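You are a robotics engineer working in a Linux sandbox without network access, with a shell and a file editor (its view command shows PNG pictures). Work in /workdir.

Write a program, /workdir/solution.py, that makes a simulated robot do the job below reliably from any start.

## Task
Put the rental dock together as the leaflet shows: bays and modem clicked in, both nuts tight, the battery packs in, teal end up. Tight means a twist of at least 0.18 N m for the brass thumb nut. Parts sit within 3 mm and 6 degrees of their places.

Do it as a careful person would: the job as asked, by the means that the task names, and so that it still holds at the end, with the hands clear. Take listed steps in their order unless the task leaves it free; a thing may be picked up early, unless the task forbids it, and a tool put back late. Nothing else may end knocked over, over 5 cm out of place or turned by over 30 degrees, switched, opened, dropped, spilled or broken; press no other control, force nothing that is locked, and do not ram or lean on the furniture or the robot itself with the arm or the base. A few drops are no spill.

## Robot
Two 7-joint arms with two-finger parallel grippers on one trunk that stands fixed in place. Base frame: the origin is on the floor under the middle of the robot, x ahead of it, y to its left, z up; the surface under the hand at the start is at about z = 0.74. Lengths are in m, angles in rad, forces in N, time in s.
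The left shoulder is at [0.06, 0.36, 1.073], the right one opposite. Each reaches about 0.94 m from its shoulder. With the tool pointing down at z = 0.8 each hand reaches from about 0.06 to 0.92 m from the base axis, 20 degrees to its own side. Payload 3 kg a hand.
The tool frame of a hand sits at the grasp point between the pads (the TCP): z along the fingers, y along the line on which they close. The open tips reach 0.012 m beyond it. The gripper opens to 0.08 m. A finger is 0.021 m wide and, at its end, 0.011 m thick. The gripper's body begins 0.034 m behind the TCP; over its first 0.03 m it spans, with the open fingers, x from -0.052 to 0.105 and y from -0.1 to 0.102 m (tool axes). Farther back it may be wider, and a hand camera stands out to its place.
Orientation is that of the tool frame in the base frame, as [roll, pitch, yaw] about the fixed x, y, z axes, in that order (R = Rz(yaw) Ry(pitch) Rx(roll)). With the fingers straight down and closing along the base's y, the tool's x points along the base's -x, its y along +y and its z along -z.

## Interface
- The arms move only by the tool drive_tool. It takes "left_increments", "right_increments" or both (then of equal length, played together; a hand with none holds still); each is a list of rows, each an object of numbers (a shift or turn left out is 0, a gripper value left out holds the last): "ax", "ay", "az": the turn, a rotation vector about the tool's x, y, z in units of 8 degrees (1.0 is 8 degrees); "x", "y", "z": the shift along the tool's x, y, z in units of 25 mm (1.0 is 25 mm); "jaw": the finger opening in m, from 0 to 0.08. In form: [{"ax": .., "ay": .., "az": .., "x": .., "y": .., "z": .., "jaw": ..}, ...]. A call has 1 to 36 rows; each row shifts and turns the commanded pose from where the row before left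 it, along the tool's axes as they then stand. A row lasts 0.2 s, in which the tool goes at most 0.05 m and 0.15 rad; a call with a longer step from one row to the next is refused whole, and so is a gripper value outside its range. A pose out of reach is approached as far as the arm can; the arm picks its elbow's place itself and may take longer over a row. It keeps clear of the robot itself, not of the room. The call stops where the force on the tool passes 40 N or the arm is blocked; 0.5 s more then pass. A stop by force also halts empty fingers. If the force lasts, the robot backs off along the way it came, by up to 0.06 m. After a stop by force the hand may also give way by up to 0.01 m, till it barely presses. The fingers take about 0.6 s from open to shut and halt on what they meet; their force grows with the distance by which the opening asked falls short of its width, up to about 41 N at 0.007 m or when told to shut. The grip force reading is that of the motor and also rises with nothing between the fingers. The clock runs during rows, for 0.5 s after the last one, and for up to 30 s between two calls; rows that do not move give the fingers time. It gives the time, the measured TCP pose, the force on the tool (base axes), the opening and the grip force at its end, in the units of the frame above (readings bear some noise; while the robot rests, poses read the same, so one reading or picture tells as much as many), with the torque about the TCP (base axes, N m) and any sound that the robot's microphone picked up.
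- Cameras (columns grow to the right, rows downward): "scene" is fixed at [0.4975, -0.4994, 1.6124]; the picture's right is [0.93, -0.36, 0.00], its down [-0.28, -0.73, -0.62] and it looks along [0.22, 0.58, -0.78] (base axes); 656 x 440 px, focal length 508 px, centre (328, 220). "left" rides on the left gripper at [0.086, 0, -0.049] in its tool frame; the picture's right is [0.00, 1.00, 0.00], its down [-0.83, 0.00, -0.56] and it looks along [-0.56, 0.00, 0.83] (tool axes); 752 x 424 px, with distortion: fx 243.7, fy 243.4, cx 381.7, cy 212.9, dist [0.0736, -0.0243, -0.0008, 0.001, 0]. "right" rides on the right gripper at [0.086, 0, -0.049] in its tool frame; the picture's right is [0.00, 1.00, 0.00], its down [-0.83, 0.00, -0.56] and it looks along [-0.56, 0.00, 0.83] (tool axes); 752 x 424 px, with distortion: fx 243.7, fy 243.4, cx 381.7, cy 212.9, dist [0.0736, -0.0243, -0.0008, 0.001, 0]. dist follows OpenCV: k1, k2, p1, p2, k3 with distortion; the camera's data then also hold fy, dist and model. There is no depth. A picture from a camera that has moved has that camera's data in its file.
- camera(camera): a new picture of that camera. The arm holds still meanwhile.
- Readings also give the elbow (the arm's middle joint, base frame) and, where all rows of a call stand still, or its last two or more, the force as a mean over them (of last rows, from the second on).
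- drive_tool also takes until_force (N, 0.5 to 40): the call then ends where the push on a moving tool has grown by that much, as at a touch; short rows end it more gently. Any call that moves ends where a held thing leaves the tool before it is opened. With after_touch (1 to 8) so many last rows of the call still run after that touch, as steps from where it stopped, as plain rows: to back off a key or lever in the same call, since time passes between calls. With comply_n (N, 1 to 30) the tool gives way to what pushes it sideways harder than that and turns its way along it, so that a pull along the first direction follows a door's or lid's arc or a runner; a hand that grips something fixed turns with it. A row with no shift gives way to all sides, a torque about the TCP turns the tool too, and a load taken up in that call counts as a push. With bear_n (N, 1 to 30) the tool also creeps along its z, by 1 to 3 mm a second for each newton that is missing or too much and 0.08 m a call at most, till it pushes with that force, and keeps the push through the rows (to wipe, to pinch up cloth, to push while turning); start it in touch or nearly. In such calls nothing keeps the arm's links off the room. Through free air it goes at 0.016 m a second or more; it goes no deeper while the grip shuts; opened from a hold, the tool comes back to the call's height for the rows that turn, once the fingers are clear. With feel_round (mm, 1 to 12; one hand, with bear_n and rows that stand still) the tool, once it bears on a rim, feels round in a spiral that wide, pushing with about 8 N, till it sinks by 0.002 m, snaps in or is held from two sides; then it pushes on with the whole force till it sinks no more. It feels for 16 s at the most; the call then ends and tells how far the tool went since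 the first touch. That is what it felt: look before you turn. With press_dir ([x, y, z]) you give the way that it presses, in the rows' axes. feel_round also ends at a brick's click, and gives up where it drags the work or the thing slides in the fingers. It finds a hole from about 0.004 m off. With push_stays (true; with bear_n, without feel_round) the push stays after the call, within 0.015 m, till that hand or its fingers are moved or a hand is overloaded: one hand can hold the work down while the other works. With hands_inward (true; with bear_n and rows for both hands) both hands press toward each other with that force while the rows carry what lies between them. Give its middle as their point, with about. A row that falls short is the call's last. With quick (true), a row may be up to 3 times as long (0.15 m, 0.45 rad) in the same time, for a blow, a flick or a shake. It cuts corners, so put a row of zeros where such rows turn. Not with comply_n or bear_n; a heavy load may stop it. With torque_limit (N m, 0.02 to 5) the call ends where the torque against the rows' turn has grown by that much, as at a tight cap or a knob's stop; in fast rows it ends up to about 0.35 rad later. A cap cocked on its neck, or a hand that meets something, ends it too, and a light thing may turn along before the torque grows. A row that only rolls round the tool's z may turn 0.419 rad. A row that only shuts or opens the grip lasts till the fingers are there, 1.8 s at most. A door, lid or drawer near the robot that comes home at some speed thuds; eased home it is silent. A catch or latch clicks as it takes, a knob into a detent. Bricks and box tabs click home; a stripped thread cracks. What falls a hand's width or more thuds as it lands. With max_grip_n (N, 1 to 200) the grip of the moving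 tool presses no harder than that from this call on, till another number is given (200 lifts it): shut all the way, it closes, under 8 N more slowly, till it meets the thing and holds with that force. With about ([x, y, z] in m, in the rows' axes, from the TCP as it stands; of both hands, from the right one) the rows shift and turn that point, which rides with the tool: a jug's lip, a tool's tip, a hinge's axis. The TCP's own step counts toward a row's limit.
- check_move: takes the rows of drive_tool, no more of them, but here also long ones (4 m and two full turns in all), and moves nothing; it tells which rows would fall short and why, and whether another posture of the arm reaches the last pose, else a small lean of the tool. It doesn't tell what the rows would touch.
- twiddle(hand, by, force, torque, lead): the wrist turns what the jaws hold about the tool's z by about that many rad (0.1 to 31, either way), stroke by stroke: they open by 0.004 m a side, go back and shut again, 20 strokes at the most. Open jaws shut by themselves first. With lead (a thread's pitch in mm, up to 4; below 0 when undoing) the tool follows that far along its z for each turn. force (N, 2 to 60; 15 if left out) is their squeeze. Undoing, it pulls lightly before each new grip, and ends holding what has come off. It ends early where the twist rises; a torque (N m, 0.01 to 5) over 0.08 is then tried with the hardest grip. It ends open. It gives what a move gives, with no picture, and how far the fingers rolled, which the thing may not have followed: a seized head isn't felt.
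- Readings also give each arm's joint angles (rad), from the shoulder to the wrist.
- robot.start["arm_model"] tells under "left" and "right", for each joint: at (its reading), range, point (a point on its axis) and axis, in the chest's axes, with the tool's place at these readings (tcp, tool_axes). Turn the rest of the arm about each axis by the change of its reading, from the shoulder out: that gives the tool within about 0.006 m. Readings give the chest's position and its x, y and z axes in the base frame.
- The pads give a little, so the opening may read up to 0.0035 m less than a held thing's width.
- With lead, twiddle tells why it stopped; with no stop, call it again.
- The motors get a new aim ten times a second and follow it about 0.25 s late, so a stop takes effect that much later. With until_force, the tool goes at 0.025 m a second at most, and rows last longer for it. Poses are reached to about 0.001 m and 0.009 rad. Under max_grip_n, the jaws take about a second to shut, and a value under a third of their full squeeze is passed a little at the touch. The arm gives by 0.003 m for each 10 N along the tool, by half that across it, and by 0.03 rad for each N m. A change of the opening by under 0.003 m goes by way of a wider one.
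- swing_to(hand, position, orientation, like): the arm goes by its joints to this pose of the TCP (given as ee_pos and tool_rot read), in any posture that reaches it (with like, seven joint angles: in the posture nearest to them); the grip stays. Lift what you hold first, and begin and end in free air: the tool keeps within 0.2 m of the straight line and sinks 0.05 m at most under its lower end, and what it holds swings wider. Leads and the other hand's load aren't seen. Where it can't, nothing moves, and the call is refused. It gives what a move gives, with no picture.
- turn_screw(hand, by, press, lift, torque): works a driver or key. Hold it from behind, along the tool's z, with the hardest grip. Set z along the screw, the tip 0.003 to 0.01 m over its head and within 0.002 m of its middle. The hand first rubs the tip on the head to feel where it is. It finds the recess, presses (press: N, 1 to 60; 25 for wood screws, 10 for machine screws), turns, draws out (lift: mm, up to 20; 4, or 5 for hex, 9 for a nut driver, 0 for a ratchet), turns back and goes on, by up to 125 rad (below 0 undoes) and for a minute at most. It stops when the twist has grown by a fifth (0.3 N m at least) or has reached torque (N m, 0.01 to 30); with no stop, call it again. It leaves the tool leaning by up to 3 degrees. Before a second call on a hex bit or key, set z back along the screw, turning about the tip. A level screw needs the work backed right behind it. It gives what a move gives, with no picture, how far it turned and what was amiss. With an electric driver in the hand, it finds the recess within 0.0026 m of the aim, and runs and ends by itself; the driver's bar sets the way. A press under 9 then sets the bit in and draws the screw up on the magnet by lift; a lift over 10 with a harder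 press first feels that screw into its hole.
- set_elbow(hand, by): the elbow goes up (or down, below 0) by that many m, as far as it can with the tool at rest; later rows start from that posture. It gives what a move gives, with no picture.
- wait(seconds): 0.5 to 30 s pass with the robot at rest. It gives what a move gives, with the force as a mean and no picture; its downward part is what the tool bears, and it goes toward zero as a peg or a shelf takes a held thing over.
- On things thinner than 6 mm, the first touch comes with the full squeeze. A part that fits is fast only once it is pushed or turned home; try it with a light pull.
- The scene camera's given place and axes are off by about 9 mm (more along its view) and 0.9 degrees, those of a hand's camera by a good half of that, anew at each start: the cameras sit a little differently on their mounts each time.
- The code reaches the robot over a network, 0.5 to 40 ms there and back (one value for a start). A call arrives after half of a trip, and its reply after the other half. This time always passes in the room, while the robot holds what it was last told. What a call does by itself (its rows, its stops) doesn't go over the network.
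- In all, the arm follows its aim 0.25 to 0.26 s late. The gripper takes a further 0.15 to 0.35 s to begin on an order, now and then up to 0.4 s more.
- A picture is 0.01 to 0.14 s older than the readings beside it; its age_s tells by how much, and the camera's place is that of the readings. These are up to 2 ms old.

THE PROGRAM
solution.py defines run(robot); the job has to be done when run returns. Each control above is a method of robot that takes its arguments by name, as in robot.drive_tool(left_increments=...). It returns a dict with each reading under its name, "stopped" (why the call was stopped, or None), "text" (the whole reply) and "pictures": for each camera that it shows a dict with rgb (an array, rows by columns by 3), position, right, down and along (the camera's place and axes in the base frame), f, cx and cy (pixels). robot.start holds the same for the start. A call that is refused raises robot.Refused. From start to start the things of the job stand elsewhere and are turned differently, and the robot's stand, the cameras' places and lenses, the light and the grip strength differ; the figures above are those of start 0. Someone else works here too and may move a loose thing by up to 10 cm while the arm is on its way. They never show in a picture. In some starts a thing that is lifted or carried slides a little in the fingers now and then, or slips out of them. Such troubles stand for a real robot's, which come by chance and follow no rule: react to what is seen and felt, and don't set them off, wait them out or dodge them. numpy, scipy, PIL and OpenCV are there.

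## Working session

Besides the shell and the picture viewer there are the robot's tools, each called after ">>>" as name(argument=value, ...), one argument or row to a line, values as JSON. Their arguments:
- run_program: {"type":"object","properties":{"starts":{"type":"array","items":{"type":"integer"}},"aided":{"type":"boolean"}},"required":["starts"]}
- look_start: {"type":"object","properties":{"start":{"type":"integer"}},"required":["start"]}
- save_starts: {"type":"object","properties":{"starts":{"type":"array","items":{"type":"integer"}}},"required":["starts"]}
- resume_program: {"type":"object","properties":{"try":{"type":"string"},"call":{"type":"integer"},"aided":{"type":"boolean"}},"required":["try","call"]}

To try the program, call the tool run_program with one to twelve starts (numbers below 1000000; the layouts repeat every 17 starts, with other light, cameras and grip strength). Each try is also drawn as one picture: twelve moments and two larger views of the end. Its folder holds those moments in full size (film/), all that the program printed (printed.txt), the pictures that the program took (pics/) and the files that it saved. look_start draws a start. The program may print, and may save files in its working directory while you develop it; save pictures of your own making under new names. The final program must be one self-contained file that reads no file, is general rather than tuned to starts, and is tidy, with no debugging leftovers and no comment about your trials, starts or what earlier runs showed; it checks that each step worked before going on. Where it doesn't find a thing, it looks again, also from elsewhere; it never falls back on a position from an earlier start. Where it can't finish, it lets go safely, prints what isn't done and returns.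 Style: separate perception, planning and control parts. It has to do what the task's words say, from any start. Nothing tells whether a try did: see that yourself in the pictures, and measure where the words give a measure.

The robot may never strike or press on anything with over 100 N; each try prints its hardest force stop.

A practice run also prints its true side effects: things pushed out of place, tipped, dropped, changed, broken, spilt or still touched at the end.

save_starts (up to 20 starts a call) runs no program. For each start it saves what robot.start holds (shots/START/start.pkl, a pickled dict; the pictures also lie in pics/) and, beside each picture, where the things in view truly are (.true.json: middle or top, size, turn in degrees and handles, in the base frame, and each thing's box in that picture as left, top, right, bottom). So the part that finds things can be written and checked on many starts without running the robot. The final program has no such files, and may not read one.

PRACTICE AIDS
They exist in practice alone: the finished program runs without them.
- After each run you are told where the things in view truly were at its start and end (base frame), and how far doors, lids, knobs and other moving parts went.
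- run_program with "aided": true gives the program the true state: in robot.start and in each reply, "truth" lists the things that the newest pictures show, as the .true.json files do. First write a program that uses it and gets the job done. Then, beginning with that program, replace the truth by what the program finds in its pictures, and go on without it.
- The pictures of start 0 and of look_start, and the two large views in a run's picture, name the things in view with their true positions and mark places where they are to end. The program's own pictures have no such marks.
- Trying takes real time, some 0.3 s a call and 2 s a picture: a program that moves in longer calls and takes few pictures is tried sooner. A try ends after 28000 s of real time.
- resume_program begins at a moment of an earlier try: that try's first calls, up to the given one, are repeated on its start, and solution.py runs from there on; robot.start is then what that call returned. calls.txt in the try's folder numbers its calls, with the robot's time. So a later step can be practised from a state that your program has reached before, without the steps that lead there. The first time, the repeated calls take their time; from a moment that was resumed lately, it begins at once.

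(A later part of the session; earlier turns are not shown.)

```bash
cd /workdir && ls . src dev && cat src/00_geometry.py src/10_kit.py
```

```text
.:
dev
pics
runs
shots
solution.py
src
start0
summ.py
tmp

dev:
ba.py
base.py
e1.py
e10.py
e11.py
e12.py
e13.py
e14.py
e15.py
e16.py
e17.py
e18.py
e2.py
e3.py
e4.py
e5.py
e6.py
e7.py
e8.py
e9.py
last.sh
lib.py
meas.py
mont.py
ortho.py
shapes.py
sheet.py
t1.py
t2.py
t3.py
t4.py
t5.py
t6.py
t7.py

src:
00_geometry.py
10_kit.py
20_perception.py
"""Puts the power bank rental dock together.

The file has five parts: geometry, the kit's drawings, perception, planning and control.
The job itself, which ties them together, stands at the end.
"""
from collections import namedtuple
from itertools import product

import cv2
import numpy as np
from scipy.spatial.transform import Rotation

# ======================================================================================
# Geometry: poses are 4 x 4 matrices, lengths are in metres, angles in radians.
# ======================================================================================

MM = 0.001
X, Y, Z = np.eye(3)


def shift(vector):
    pose = np.eye(4)
    pose[:3, 3] = vector
    return pose


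def turn(rotation_vector):
    pose = np.eye(4)
    pose[:3, :3] = cv2.Rodrigues(np.asarray(rotation_vector, float))[0]
    return pose


def inverse(pose):
    result = np.eye(4)
    result[:3, :3] = pose[:3, :3].T
    result[:3, 3] = -pose[:3, 3] @ pose[:3, :3]
    return result


def apply(pose, points):
    return np.asarray(points) @ pose[:3, :3].T + pose[:3, 3]


def nudge(step):
    """The pose of a small step given as shift and rotation vector."""
    return shift(step[:3]) @ turn(step[3:])


def rotation_between(first, second):
    """Rotation vector, in the first pose's axes, that turns it into the second."""
    return Rotation.from_matrix(first[:3, :3].T @ second[:3, :3]).as_rotvec()


def unit(vectors):
    return vectors / np.maximum(np.linalg.norm(vectors, axis=-1, keepdims=True), 1e-12)


def dot(first, second):
    return np.einsum("...i,...i->...", first, second)


def wrap(angle, period=2 * np.pi):
    return (angle + period / 2) % period - period / 2


def heading(pose):
    return np.arctan2(pose[1, 0], pose[0, 0])


def tilt(pose):
    return np.arccos(np.clip(pose[2, 2], -1, 1))


# ======================================================================================
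# The kit's drawings, in millimetres. A shape's origin is the middle of its underside and
# its axes are those of the finished dock: x to the back, y to the left, z up.
# ======================================================================================

COLOURS = {
    "room": (75, 70, 64), "wood": (178, 134, 88), "table": (135, 77, 36),
    "teal": (48, 122, 103), "circuit": (43, 78, 47), "steel": (150, 146, 138),
    "grey": (140, 133, 128), "yellow": (230, 180, 52), "brass": (140, 106, 40), "knurl": (190, 120, 26),
    "green": (52, 66, 62), "black": (30, 29, 27), "card": (238, 206, 135),
    "plug": (100, 85, 70), "hand": (1, 1, 1),
}
MATERIALS = list(COLOURS)

Solid = namedtuple("Solid", "material low high round")
Edges = namedtuple("Edges", "point along first second radius solid")


def box(material, middle, size, bottom, top, round_=False):
    middle, half = np.array(middle, float), np.array(size, float) / 2
    return [Solid(MATERIALS.index(material), np.r_[middle - half, bottom] * MM,
                  np.r_[middle + half, top] * MM, round_)]


def cylinder(material, middle, diameter, bottom, top):
    return box(material, middle, (diameter, diameter), bottom, top, True)


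def tube(material, middle, size, wall, bottom, top):
    (x, y), (length, width) = middle, size
    return [solid for side in (-0.5, 0.5) for solid in
            box(material, (x + side * (length - wall), y), (wall, width), bottom, top)
            + box(material, (x, y + side * (width - wall)), (length, wall), bottom, top)]


def box_edges(solid, spacing, radius):
    """Points along a box's rounded edges, each with the normals of its two faces."""
    middle, half = (solid.low + solid.high) / 2, (solid.high - solid.low) / 2
    axes = np.eye(3)
    for a, sign_b, sign_c in product(range(3), (-1, 1), (-1, 1)):
        span = half[a] - 2.5 * MM
        first, second = sign_b * axes[a - 1], sign_c * axes[a - 2]
        if span > 0.6 * MM:
            for place in np.linspace(-span, span, 2 + int(2 * span / spacing)):
                yield (middle + (first + second) * (half - radius) + place * axes[a],
                       axes[a], first, second, radius)


def cylinder_edges(solid, spacing, radius):
    """Points on a cylinder's rims, and on its axis for the outline of its side."""
    middle, half = (solid.low + solid.high) / 2, (solid.high - solid.low) / 2
    for angle in np.linspace(0, 2 * np.pi, max(10, int(7 * half[0] / spacing)), endpoint=False):
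        out = np.array([np.cos(angle), np.sin(angle), 0])
        for face in (Z, -Z):
            yield middle + (out + face) * (half - radius), np.cross(Z, out), out, face, radius
    span = half[2] - 2.5 * MM
    if span > 0.6 * MM:
        for place, along in product(np.linspace(-span, span, 2 + int(2 * span / spacing)), (Z, -Z)):
            yield middle + place * Z, along, 0 * Z, 0 * Z, half[0]


class Shape:
    """A union of boxes and upright cylinders, with sample points along its edges."""

    def __init__(self, solids, spacing=3.0, rounding=0.3):
        self.materials, self.lows, self.highs, self.rounds = map(np.array, zip(*solids))
        self.low, self.high = self.lows.min(0), self.highs.max(0)
        self.middle, self.size = (self.low + self.high) / 2, self.high - self.low
        samples = [(*edge, index) for index, solid in enumerate(solids) for edge in
                   (cylinder_edges if solid.round else box_edges)(solid, spacing * MM, rounding * MM)]
        self.edges = Edges(*map(np.array, zip(*samples)))


class Part(Shape):
    """A part of the kit. Its hull, of one colour class, is what the search looks for;
    half_turn says that it is the same when turned by 180 degrees about its z."""

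    def __init__(self, name, solids, hull, spacing, rounding, half_turn=True):
        super().__init__(solids, spacing, rounding)
        self.name, self.half_turn = name, half_turn
        self.hull = Shape(hull, max(hull[0].high - hull[0].low) / MM / 4, 0)
        self.round = hull[0].round


class Thing:
    """A shape at a pose in the robot's base frame."""

    def __init__(self, shape, pose):
        self.shape, self.pose = shape, pose

    @property
    def middle(self):
        return apply(self.pose, self.shape.middle)

    @property
    def points(self):
        return apply(self.pose, self.shape.edges.point)


ORIGIN = (0, 0)
BAY_PLACES = [(-15, 45), (-15, 0), (-15, -45)]
STUD_PLACES = [(-15, 95), (-15, -95)]
MODEM_PLACE, SIGN_PLACE = (44, 70), (48.1, 0)
FLOOR, RIM, SOCKET_TOP, MODEM_SOCKET_TOP, STUD_TOP = 12, 46, 23, 20.5, 71
PLATE, HOLDER_TOP, BAY_FLOOR = 6, 26, 8

CASE = Part(
    "case",
    tube("teal", ORIGIN, (130.4, 230.6), 3.8, 0, RIM) + box("circuit", ORIGIN, (124, 224), 1, FLOOR)
    + [wall for place in BAY_PLACES for wall in tube("steel", place, (77.3, 30.6), 2.5, FLOOR, SOCKET_TOP)]
    + tube("steel", MODEM_PLACE, (12.7, 26.5), 1.8, FLOOR, MODEM_SOCKET_TOP)
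    + [solid for place in STUD_PLACES for solid in
       cylinder("brass", place, 13.3, FLOOR, RIM - 0.6) + cylinder("steel", place, 7.6, RIM - 0.6, STUD_TOP - 1)],
    box("teal", ORIGIN, (130, 230), 0, RIM), 5, 0, half_turn=False)
COVER = Part(
    "cover",
    box("green", (-58.2, 0), (13.8, 230.5), 0, PLATE) + box("green", (43.2, 0), (43.8, 230.5), 0, PLATE)
    + [solid for side in (-1, 1) for solid in
       box("green", (0, side * 22.5), (130.2, 19.3), 0, PLATE)
       + box("green", (0, side * 86.55), (130.2, 57.4), 0, PLATE)]
    + [hole for place in STUD_PLACES for hole in cylinder("black", place, 9.9, PLATE - 1, PLATE + 0.05)]
    + tube("green", SIGN_PLACE, (18, 71), 5, PLATE, HOLDER_TOP)
    + box("black", SIGN_PLACE, (8, 61), PLATE, PLATE + 1),
    box("green", ORIGIN, (130, 230), 0, PLATE), 5, 0.3, half_turn=False)
BAY = Part("bay", tube("grey", ORIGIN, (70.2, 23.4), 2.3, 0, 50) + box("grey", ORIGIN, (66, 19), 0, 2)
           + box("black", ORIGIN, (65, 18), 2, BAY_FLOOR), box("grey", ORIGIN, (70, 23), 0, 50), 2.5, 0.5)
MODEM = Part("modem", box("yellow", ORIGIN, (14, 30), 10, 31) + box("plug", ORIGIN, (6, 20.3), 0, 10),
             box("yellow", ORIGIN, (14, 30), 10, 31), 1.5, 1.3)
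NUT = Part("nut", cylinder("knurl", ORIGIN, 26.2, 5, 16) + cylinder("brass", ORIGIN, 26.1, 4.95, 16.05)
           + cylinder("brass", ORIGIN, 16.3, 0, 5) + cylinder("black", ORIGIN, 8.5, -0.05, 16.1), cylinder("brass", ORIGIN, 26, 5, 16), 1.5, 0.15)
SIGN = Part("sign", box("card", ORIGIN, (3.3, 56), 0, 110), box("card", ORIGIN, (3.3, 56), 0, 110),
            3, 0.25, half_turn=False)
PACK = Part("pack", box("black", ORIGIN, (61.7, 14.6), 0, 118) + box("teal", ORIGIN, (61.7, 14.6), 118, 120)
            + box("teal", ORIGIN, (52, 14.7), 68, 113), box("black", ORIGIN, (62, 15), 0, 120), 3, 1.2)
KIT = {CASE: 1, COVER: 1, PACK: 3, SIGN: 1, BAY: 3, MODEM: 1, NUT: 2}

# The work board with its rails and stands, on its table; the origin is the case's place on it.
BOARD_AREA = np.array([[-125, -380], [295, 380]]) * MM
BOARD = Shape(
    box("wood", (85, 0), (420, 760), -8, 0) + box("table", (250, 0), (790, 800), -30, -8)
    + box("wood", (170, 70), (100, 8), 0, 10) + box("wood", (170, -70), (100, 8), 0, 10)
    + tube("wood", (50, 160), (14, 28), 3, 0, 8) + tube("wood", (165, -260), (15, 67), 5, 0, 25)
    + [wall for y in (-180, -235, -290) for wall in tube("wood", (-25, y), (74, 27), 3.5, 0, 28)], 8)
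```

```bash
cd /workdir && cat src/20_perception.py
```

```text
# ======================================================================================
# Perception: the drawings are fitted to the hand cameras' pictures.
# ======================================================================================

OPPONENT = np.array([[0.25, 0.25, 0.25], [0.707, 0, -0.707], [-0.408, 0.816, -0.408]], np.float32)
PALETTE = np.array(list(COLOURS.values()), np.float32)
HAND_MATERIAL = MATERIALS.index("hand")
FARTHEST = 0.55  # pictures from farther away than this tell too little


def tone(rgb):
    """Brightness and two colour ratios, all as logarithms."""
    return np.log(np.maximum(rgb, 0) + 6) @ OPPONENT.T


def finger_shape(opening):
    """The fingers, a little oversize, as they hide the scene."""
    inner = opening / MM / 2
    return Shape([
        solid for side in (-1, 1)
        for thickness, back, front in ((17, -3, 13.5), (26, -13, -3), (31, -45, -13))
        for solid in box("hand", (0, side * (inner + thickness / 2)), (24, thickness), back, front)
    ], spacing=100)


class Camera:
    """A hand's camera; mount is how it sits compared with what the robot reports."""

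    def __init__(self):
        self.mount = np.eye(4)
        self.gain = np.ones(3, np.float32)


class View:
    """One picture, balanced on the board's wood, with the fingers that show in it."""

    def __init__(self, picture, camera, fingers):
        self.camera, self.fingers = camera, fingers
        self.reported = shift(picture["position"])
        axes = np.column_stack([picture["right"], picture["down"], picture["along"]])
        self.reported[:3, :3] = Rotation.from_matrix(axes).as_matrix()
        self.focal = np.array([picture["f"], picture.get("fy", picture["f"])])
        self.centre = np.array([picture["cx"], picture["cy"]]) - 0.5
        self.distortion = np.array(picture.get("dist", np.zeros(5)), float)
        rgb = cv2.GaussianBlur(np.asarray(picture["rgb"], np.float32), (0, 0), 0.6)
        red, green, blue = rgb[::4, ::4].reshape(-1, 3).T
        wood = (red > 60) & (abs(green - 0.76 * red) < 0.1 * red) & (abs(blue - 0.5 * red) < 0.14 * red)
        if wood.sum() > 1500:
            seen = np.array([np.percentile(channel[wood], 70) for channel in (red, green, blue)])
            camera.gain = (COLOURS["wood"] / seen).astype(np.float32)
        self.rgb = rgb * camera.gain

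    @property
    def pose(self):
        return self.reported @ self.camera.mount

    def project(self, points):
        """Pixel places of points; those behind the camera land far outside the picture."""
        local = apply(inverse(self.pose), points)
        depth = np.maximum(local[..., 2], 1e-3)
        x, y = local[..., 0] / depth, local[..., 1] / depth
        k1, k2, p1, p2 = self.distortion[:4]
        r2 = np.minimum(x * x + y * y, 3.6)
        radial = 1 + r2 * (k1 + k2 * r2)
        return self.centre + self.focal * np.stack([x * radial + 2 * p1 * x * y + p2 * (r2 + 2 * x * x),
                                                    y * radial + 2 * p2 * x * y + p1 * (r2 + 2 * y * y)], -1)

    def rays(self, step):
        """Directions through a grid of pixels."""
        height, width = self.rgb.shape[:2]
        grid = np.stack(np.meshgrid(np.arange(0, width, step), np.arange(0, height, step)), -1) + (step - 1) / 2
        flat = cv2.undistortPoints(((grid - self.centre) / self.focal).reshape(-1, 1, 2), np.eye(3), self.distortion)
        return unit(np.dstack([flat.reshape(grid.shape), np.ones(grid.shape[:2])])) @ self.pose[:3, :3].T

    def contains(self, pixels, border=0):
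        height, width = self.rgb.shape[:2]
        return ((pixels >= border) & (pixels <= np.array([width, height]) - 1 - border)).all(-1)


Hits = namedtuple("Hits", "distance material owner solid normal")


def cast(things, origin, directions):
    """What each ray from the origin meets first."""
    count = len(directions)
    hits = Hits(np.full(count, np.inf), np.zeros(count, int), np.full(count, -1), np.full(count, -1),
                np.tile(Z, (count, 1)))
    for owner, thing in enumerate(things):
        shape = thing.shape
        start, rays = apply(inverse(thing.pose), origin), directions @ thing.pose[:3, :3] + 1e-12
        a, b = (shape.low - start) / rays, (shape.high - start) / rays
        chosen = np.flatnonzero(np.minimum(a, b).max(1) < np.maximum(a, b).min(1))
        if not len(chosen):
            continue
        rays = rays[chosen]
        a, b = (shape.lows - start) / rays[:, None], (shape.highs - start) / rays[:, None]
        near, far = np.minimum(a, b), np.maximum(a, b)
        offsets = (start - (shape.lows + shape.highs) / 2)[:, :2]
        for k in np.flatnonzero(shape.rounds):
            square = dot(rays[:, :2], rays[:, :2])
            closest = -rays[:, :2] @ offsets[k] / square
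            radius = (shape.highs[k, 0] - shape.lows[k, 0]) / 2
            half = np.sqrt(np.maximum(closest ** 2 - (offsets[k] @ offsets[k] - radius ** 2) / square, 0))
            near[:, k, :2], far[:, k, :2] = (closest - half)[:, None], (closest + half)[:, None]
        entry = near.max(2)
        entry[(entry >= far.min(2)) | (entry <= 0)] = np.inf
        solid, distance = entry.argmin(1), entry.min(1)
        nearer = np.flatnonzero(distance < hits.distance[chosen])
        chosen, solid, distance, rays = chosen[nearer], solid[nearer], distance[nearer], rays[nearer]
        axis = near[nearer, solid].argmax(1)
        normal = -np.eye(3)[axis] * np.sign(rays)
        curved = shape.rounds[solid] & (axis < 2)
        normal[curved, :2] = unit(offsets[solid] + rays[:, :2] * distance[:, None])[curved]
        hits.distance[chosen], hits.material[chosen] = distance, shape.materials[solid]
        hits.owner[chosen], hits.solid[chosen] = owner, solid
        hits.normal[chosen] = normal @ thing.pose[:3, :3].T
    return hits


def tone_step(inside, outside):
    """The change of tone across edges; between materials, brightness counts only if it differs much."""
    inner, outer = (tone(PALETTE[hits.material] * (0.65 + 0.35 * np.maximum(hits.normal[:, 2:], -0.4)))
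                    for hits in (inside, outside))
    step = outer - inner
    step[:, 0] *= np.where(inside.material == outside.material, 1, np.clip(2.5 * abs(step[:, 0]) - 0.9, 0, 1))
    return step


Outline = namedtuple("Outline", "points pixels normals contrast")


def edge_aspect(edges, eye):
    """For edges seen from eye: the way across each in the picture, and how many of its faces show."""
    to_eye = unit(eye[..., None, :] - edges.point)
    across = unit(np.cross(edges.along, to_eye))
    across[dot(across, edges.first + edges.second) < 0] *= -1
    faces = 1 * (dot(edges.first, to_eye) > 0) + (dot(edges.second, to_eye) > 0) + ~edges.first.any(1)
    return across, faces * (abs(dot(edges.along, to_eye)) < 0.97)


def outline(thing, view, others):
    """The points of a thing's edges that should show in a view, with the colour step there."""
    edges, eye = thing.shape.edges, view.pose[:3, 3]
    across, faces = edge_aspect(edges, apply(inverse(thing.pose), eye))
    corner, crease = edges.first + edges.second, faces[:, None] == 2
    points = apply(thing.pose, edges.point + edges.radius[:, None] * np.where(crease, unit(corner), across))
    keep = (faces > 0) & view.contains(view.project(points), 5) & (np.linalg.norm(points - eye, axis=1) < FARTHEST)
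    sharp = apply(thing.pose, edges.point + edges.radius[:, None]
                  * np.where(corner.any(1)[:, None], corner, across))[keep]
    points = points[keep]
    across, along = (vectors[keep] @ thing.pose[:3, :3].T for vectors in (across, edges.along))
    distance = np.linalg.norm(sharp - eye, axis=1)
    aside = across * distance[:, None] / view.focal[0]
    scene = [thing, *others, *view.fingers]
    inside, outside = (cast(scene, eye, unit(sharp + side * aside - eye)) for side in (-1, 1))
    contrast = tone_step(inside, outside)
    shows = (inside.owner == 0) & (outside.distance > distance - 5 * MM) & (inside.solid == edges.solid[keep])
    shows &= (outside.material != HAND_MATERIAL) & (np.linalg.norm(contrast, axis=1) > 0.08)
    points, across, along = points[shows], across[shows], along[shows]
    pixels = view.project(points)
    normals = unit(view.project(points + 1e-4 * along) - pixels)[:, ::-1] * (1, -1)
    normals[dot(normals, view.project(points + 1e-4 * across) - pixels) < 0] *= -1
    return Outline(points, pixels, normals, contrast[shows])


def find_edges(view, line, reach):
    """How far along its normal each outline point finds its colour step, and whether it does."""
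    if not len(line.points):
        return np.zeros(0), np.zeros(0, bool)
    places = np.arange(-reach - 1.5, reach + 1.6, 0.5)
    grid = line.pixels[:, None] + places[:, None] * line.normals[:, None]
    sideways = line.normals[:, None, ::-1] * (1, -1)
    profile = sum(cv2.remap(view.rgb, (grid + side * sideways).astype(np.float32), None, cv2.INTER_CUBIC)
                  for side in (-1, 0, 1)) / 3
    light, tones, places = profile ** 2 @ OPPONENT.T, tone(profile), places[3:-3]
    strength = np.linalg.norm(light[:, 3:-1] - light[:, 1:-3], axis=2)
    before, here, after = strength[:, :-2], strength[:, 1:-1], strength[:, 2:]
    contrast = line.contrast[:, None]
    evidence = dot(tones[:, 6:] - tones[:, :-6], contrast) / dot(contrast, contrast)
    peaks = (here >= before) & (here > after) & (evidence > 0.2)
    merit = np.where(peaks, np.minimum(evidence, 0.8) * np.sqrt(here), 0) * np.exp(-(places / reach) ** 2)
    rows, best = np.arange(len(merit)), merit.argmax(1)
    before, here, after = before[rows, best], here[rows, best], after[rows, best]
    return places[best] + 0.25 * (before - after) / np.minimum(before - 2 * here + after, -1e-6), peaks[rows, best]


def agreement(thing, views, others):
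    """How many points of a thing's outline the pictures confirm, and how many they should."""
    confirmed = []
    for view in views:
        offsets, found = find_edges(view, outline(thing, view, others), 2)
        confirmed.extend(found & (abs(offsets) < 1.2))
    return sum(confirmed), len(confirmed)


MOUNT_SPREAD = np.array([8 * MM] * 3 + [0.015] * 3)


def refine(thing, views, others, spread, reaches=(4, 2, 2), frame=None, cameras=()):
    """Moves a thing, and the mounts of the cameras named, till its outline lies on the edges.

    spread tells how far the thing may shift along and turn about the axes of frame.
    Returns the covariance of that step."""
    frame = shift(thing.middle) if frame is None else frame
    within, mounts = inverse(frame) @ thing.pose, [camera.mount for camera in cameras]
    stiffness = np.diag(np.concatenate([spread] + [MOUNT_SPREAD] * len(cameras)) ** -2.0)
    state, information = np.zeros(len(stiffness)), stiffness
    for reach in reaches:
        gaps, slopes = [], []
        for view in views:
            line = outline(thing, view, others)
            offsets, found = find_edges(view, line, reach)
            points, pixels, normals = line.points[found], line.pixels[found], line.normals[found]
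            gradient = np.stack([dot(view.project(points + 1e-5 * axis) - pixels, normals) / 1e-5
                                 for axis in (X, Y, Z)], -1)
            moved = frame @ shift(state[:3])
            movers = [(moved, 1)] + [(view.pose, -(camera is view.camera)) for camera in cameras]
            slopes.append(np.hstack([sign * part @ pose[:3, :3] for pose, sign in movers
                                     for part in (gradient, np.cross(points - pose[:3, 3], gradient))]))
            gaps.append(offsets[found])
        gaps, slopes = np.concatenate(gaps), np.concatenate(slopes)
        step = np.zeros(len(state))
        for scale in np.geomspace(reach, 0.35 * reach, 8):
            weights = 1 / (1 + ((gaps - slopes @ step) / scale) ** 2) ** 2
            information = slopes.T @ (slopes * weights[:, None]) + stiffness
            step = np.linalg.solve(information, slopes.T @ (weights * gaps) - stiffness @ state)
        state += step
        thing.pose = frame @ nudge(state[:6]) @ within
        for index, (camera, mount) in enumerate(zip(cameras, mounts), 1):
            camera.mount = mount @ nudge(state[6 * index:6 * index + 6])
    return np.linalg.inv(information)[:6, :6]


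def colour_mask(part, rgb):
    """Which pixels have the colours of a part."""
    red, green, blue = np.moveaxis(rgb + 3, -1, 0)
    greenish, bluish = np.log(green / red), np.log(blue / green)
    if part in (MODEM, NUT):
        return (bluish < -0.6) & (greenish < -0.05) & (greenish > -0.4 + 0.17 * np.minimum(bluish + 0.7, 0))
    if part is PACK:
        return (bluish > -0.36) & ((greenish > 0.45) | (green < 58) & (greenish > -0.24))
    if part is COVER:
        return (greenish > 0.02) & (greenish < 0.55) & (bluish > -0.17) & (green < 120)
    if part is SIGN:
        return (greenish > -0.21) & (bluish < -0.24) & (bluish > -0.6) & (green > 70) & (greenish < 0.1)
    if part is BAY:
        return (abs(greenish + 0.05) < 0.13) & (bluish > -0.24)
    return greenish > 0.42


class Silhouettes:
    """Scores many poses of a part at once: its colour should lie inside its hull's outline only."""

    CELL = 4

    def __init__(self, part, views, others):
        self.part, self.maps = part, []
        alike = np.flatnonzero(colour_mask(part, PALETTE))
        for view in views:
            rays = view.rays(self.CELL)
            hits = cast([*others, *view.fingers], view.pose[:3, 3], rays.reshape(-1, 3))
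            confusing = (np.isin(hits.material, alike) | (hits.material == HAND_MATERIAL)) & (hits.owner >= 0)
            depth = np.where(confusing, 0, hits.distance + 8 * MM).reshape(rays.shape[:2]).astype(np.float32)
            mask = cv2.blur(colour_mask(part, view.rgb).astype(np.float32), (2, 2))
            self.maps.append((view, mask, depth))

    def _read(self, view, mask, depth, points):
        pixels = view.project(points) + 1
        shows = view.contains(pixels)
        column, row = np.moveaxis(np.where(shows[..., None], pixels, 0).astype(int), -1, 0)
        shows &= np.linalg.norm(points - view.pose[:3, 3], axis=-1) < depth[row // self.CELL, column // self.CELL]
        return mask[row, column], shows

    def presence(self, points):
        """The share of the views that show the part's colour at each point."""
        readings = [self._read(*maps, points) for maps in self.maps]
        return sum(value * shows for value, shows in readings) / (sum(shows for _, shows in readings) + 0.3)

    def score(self, poses, margin):
        edges, total, weight = self.part.hull.edges, np.zeros(len(poses)), np.zeros(len(poses))
        rotations, places = poses[:, :3, :3], poses[:, None, :3, 3]
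        for view, mask, depth in self.maps:
            eyes = ((view.pose[:3, 3] - places) @ rotations)[:, 0]
            distance = np.linalg.norm(eyes - self.part.hull.middle, axis=1)
            across, faces = edge_aspect(edges, eyes)
            pose, edge = np.nonzero((faces == 1) & (distance < FARTHEST)[:, None])
            points, across = (np.einsum("nij,nj->ni", rotations[pose], vectors)
                              for vectors in (edges.point[edge], across[pose, edge]))
            points += places[pose, 0] + edges.radius[edge, None] * across
            aside = across * np.maximum(margin, 2 * distance[pose, None] / view.focal[0])
            (inner, inner_shows), (outer, outer_shows) = (self._read(view, mask, depth, points + side * aside)
                                                          for side in (-1, 1))
            counts = (inner_shows & outer_shows) * np.minimum(0.3 / distance[pose], 1.3) ** 2
            total += np.bincount(pose, counts * (inner - outer), len(poses))
            weight += np.bincount(pose, counts, len(poses))
        return total / np.maximum(weight + 1, len(edges.point) * (0.12 + 0.04 * len(self.maps)))

    def climb(self, pose, spread, frame=None, rounds=6, count=160):
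        """A random search round a pose, narrowing down; returns the best pose and its score."""
        random = np.random.default_rng(0)
        frame = shift(apply(pose, self.part.hull.middle)) if frame is None else frame
        within, best = inverse(frame) @ pose, np.zeros(6)
        for scale in np.geomspace(1, 0.12, rounds):
            steps = best + random.normal(size=(count, 6)) * spread * scale
            steps[0] = best
            moves = np.tile(np.eye(4), (count, 1, 1))
            moves[:, :3, :3], moves[:, :3, 3] = Rotation.from_rotvec(steps[:, 3:]).as_matrix(), steps[:, :3]
            margin = np.clip(scale * max(spread[:3]), 1.5 * MM, 0.3 * np.median(self.part.hull.size))
            scores = self.score(frame @ moves @ within, margin)
            best = steps[scores.argmax()]
        return frame @ nudge(best) @ within, scores.max()


def resting_turns(part):
    """The ways a part's hull can lie."""
    upright, on_x_face, on_y_face = np.eye(4), turn(Y * np.pi / 2), turn(X * np.pi / 2)
    return {CASE: [upright], COVER: [upright], SIGN: [upright, on_x_face],
            NUT: [upright, on_y_face]}.get(part, [upright, on_x_face, on_y_face])


def lookalikes(part, pose):
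    """The poses of a part that give its hull the same place."""
    middle = shift(part.hull.middle)
    axes = [0 * Z] + [Z] * (not part.half_turn) + [X] * (part in (BAY, MODEM, NUT, PACK))
    return [pose @ middle @ turn(axis * np.pi) @ inverse(middle) for axis in axes]


def rough_poses(silhouettes, area, levels, count):
    """The best few poses on a grid over an area, for a part resting at one of the levels."""
    part = silhouettes.part
    step = np.clip(np.median(part.hull.size) / 8, 4 * MM, 12 * MM)
    grid = np.stack(np.meshgrid(*(np.arange(low, high, step) for low, high in area.T), [0]), -1).reshape(-1, 3)
    probes = np.array([0 * X] + [X, Y, -X, -Y] * (part in (CASE, COVER))) * 40 * MM
    poses = []
    for lying, level in product(resting_turns(part), levels):
        lying = shift(Z * (level - apply(lying, part.edges.point)[:, 2].min())) @ lying
        middle = apply(lying, part.hull.middle)
        presence = silhouettes.presence(grid[:, None] + middle[2] * Z + probes).max(1)
        likely = np.argsort(-presence)[:min(500, (presence > 0.4).sum())]
        stands_round = part.round and tilt(lying) < 0.1
        for yaw in [0] if stands_round else np.arange(0, np.pi, np.clip(3 * step / max(part.size), 0.15, 0.3)):
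            batch = np.tile(turn(Z * yaw) @ shift(middle * (-1, -1, 0)) @ lying, (len(likely), 1, 1))
            batch[:, :3, 3] += grid[likely]
            poses.extend(batch)
    if not poses:
        return []
    poses = np.array(poses)
    scores = np.concatenate([silhouettes.score(chunk, step) for chunk in np.array_split(poses, len(poses) // 2000 + 1)])
    middles = poses[:, :3, :3] @ part.hull.middle + poses[:, :3, 3]
    best = []
    while len(best) < count and scores.max() > 0.25:
        best.append(poses[scores.argmax()])
        alike = abs(poses[:, 2, :3] @ best[-1][2, :3]) > 0.7
        scores[alike & (np.linalg.norm(middles - middles[scores.argmax()], axis=1) < 0.02)] = 0
    return best


LOOSE = np.array([3 * MM] * 3 + [0.05, 0.05, 0.08])
Sighting = namedtuple("Sighting", "thing silhouette share")


def search(part, views, others, area, levels):
    """Looks for one more specimen of a part; returns the best Sighting, or None."""
    silhouettes = Silhouettes(part, views, others)
    sway = min(0.25, 6 * MM / max(part.size))
    spread = np.array([5 * MM, 5 * MM, 5 * MM, sway, sway, 0.12])
    climbed = [silhouettes.climb(pose, spread) for pose in rough_poses(silhouettes, area, levels, 6)]
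    if not climbed:
        return None
    pose, score = silhouettes.climb(max(climbed, key=lambda result: result[1])[0], spread / 2)
    results = []
    for preference, guess in enumerate(sorted(lookalikes(part, pose), key=lambda pose: round(tilt(pose)))):
        thing = Thing(part, guess)
        refine(thing, views, others, LOOSE, (4, 3, 2))
        confirmed, expected = agreement(thing, views, others)
        merit = (confirmed - 0.5 * expected) / (1 + 0.1 * preference)
        results.append((merit, Sighting(thing, score, confirmed / max(expected, 20))))
    return max(results, key=lambda result: result[0])[1]
```

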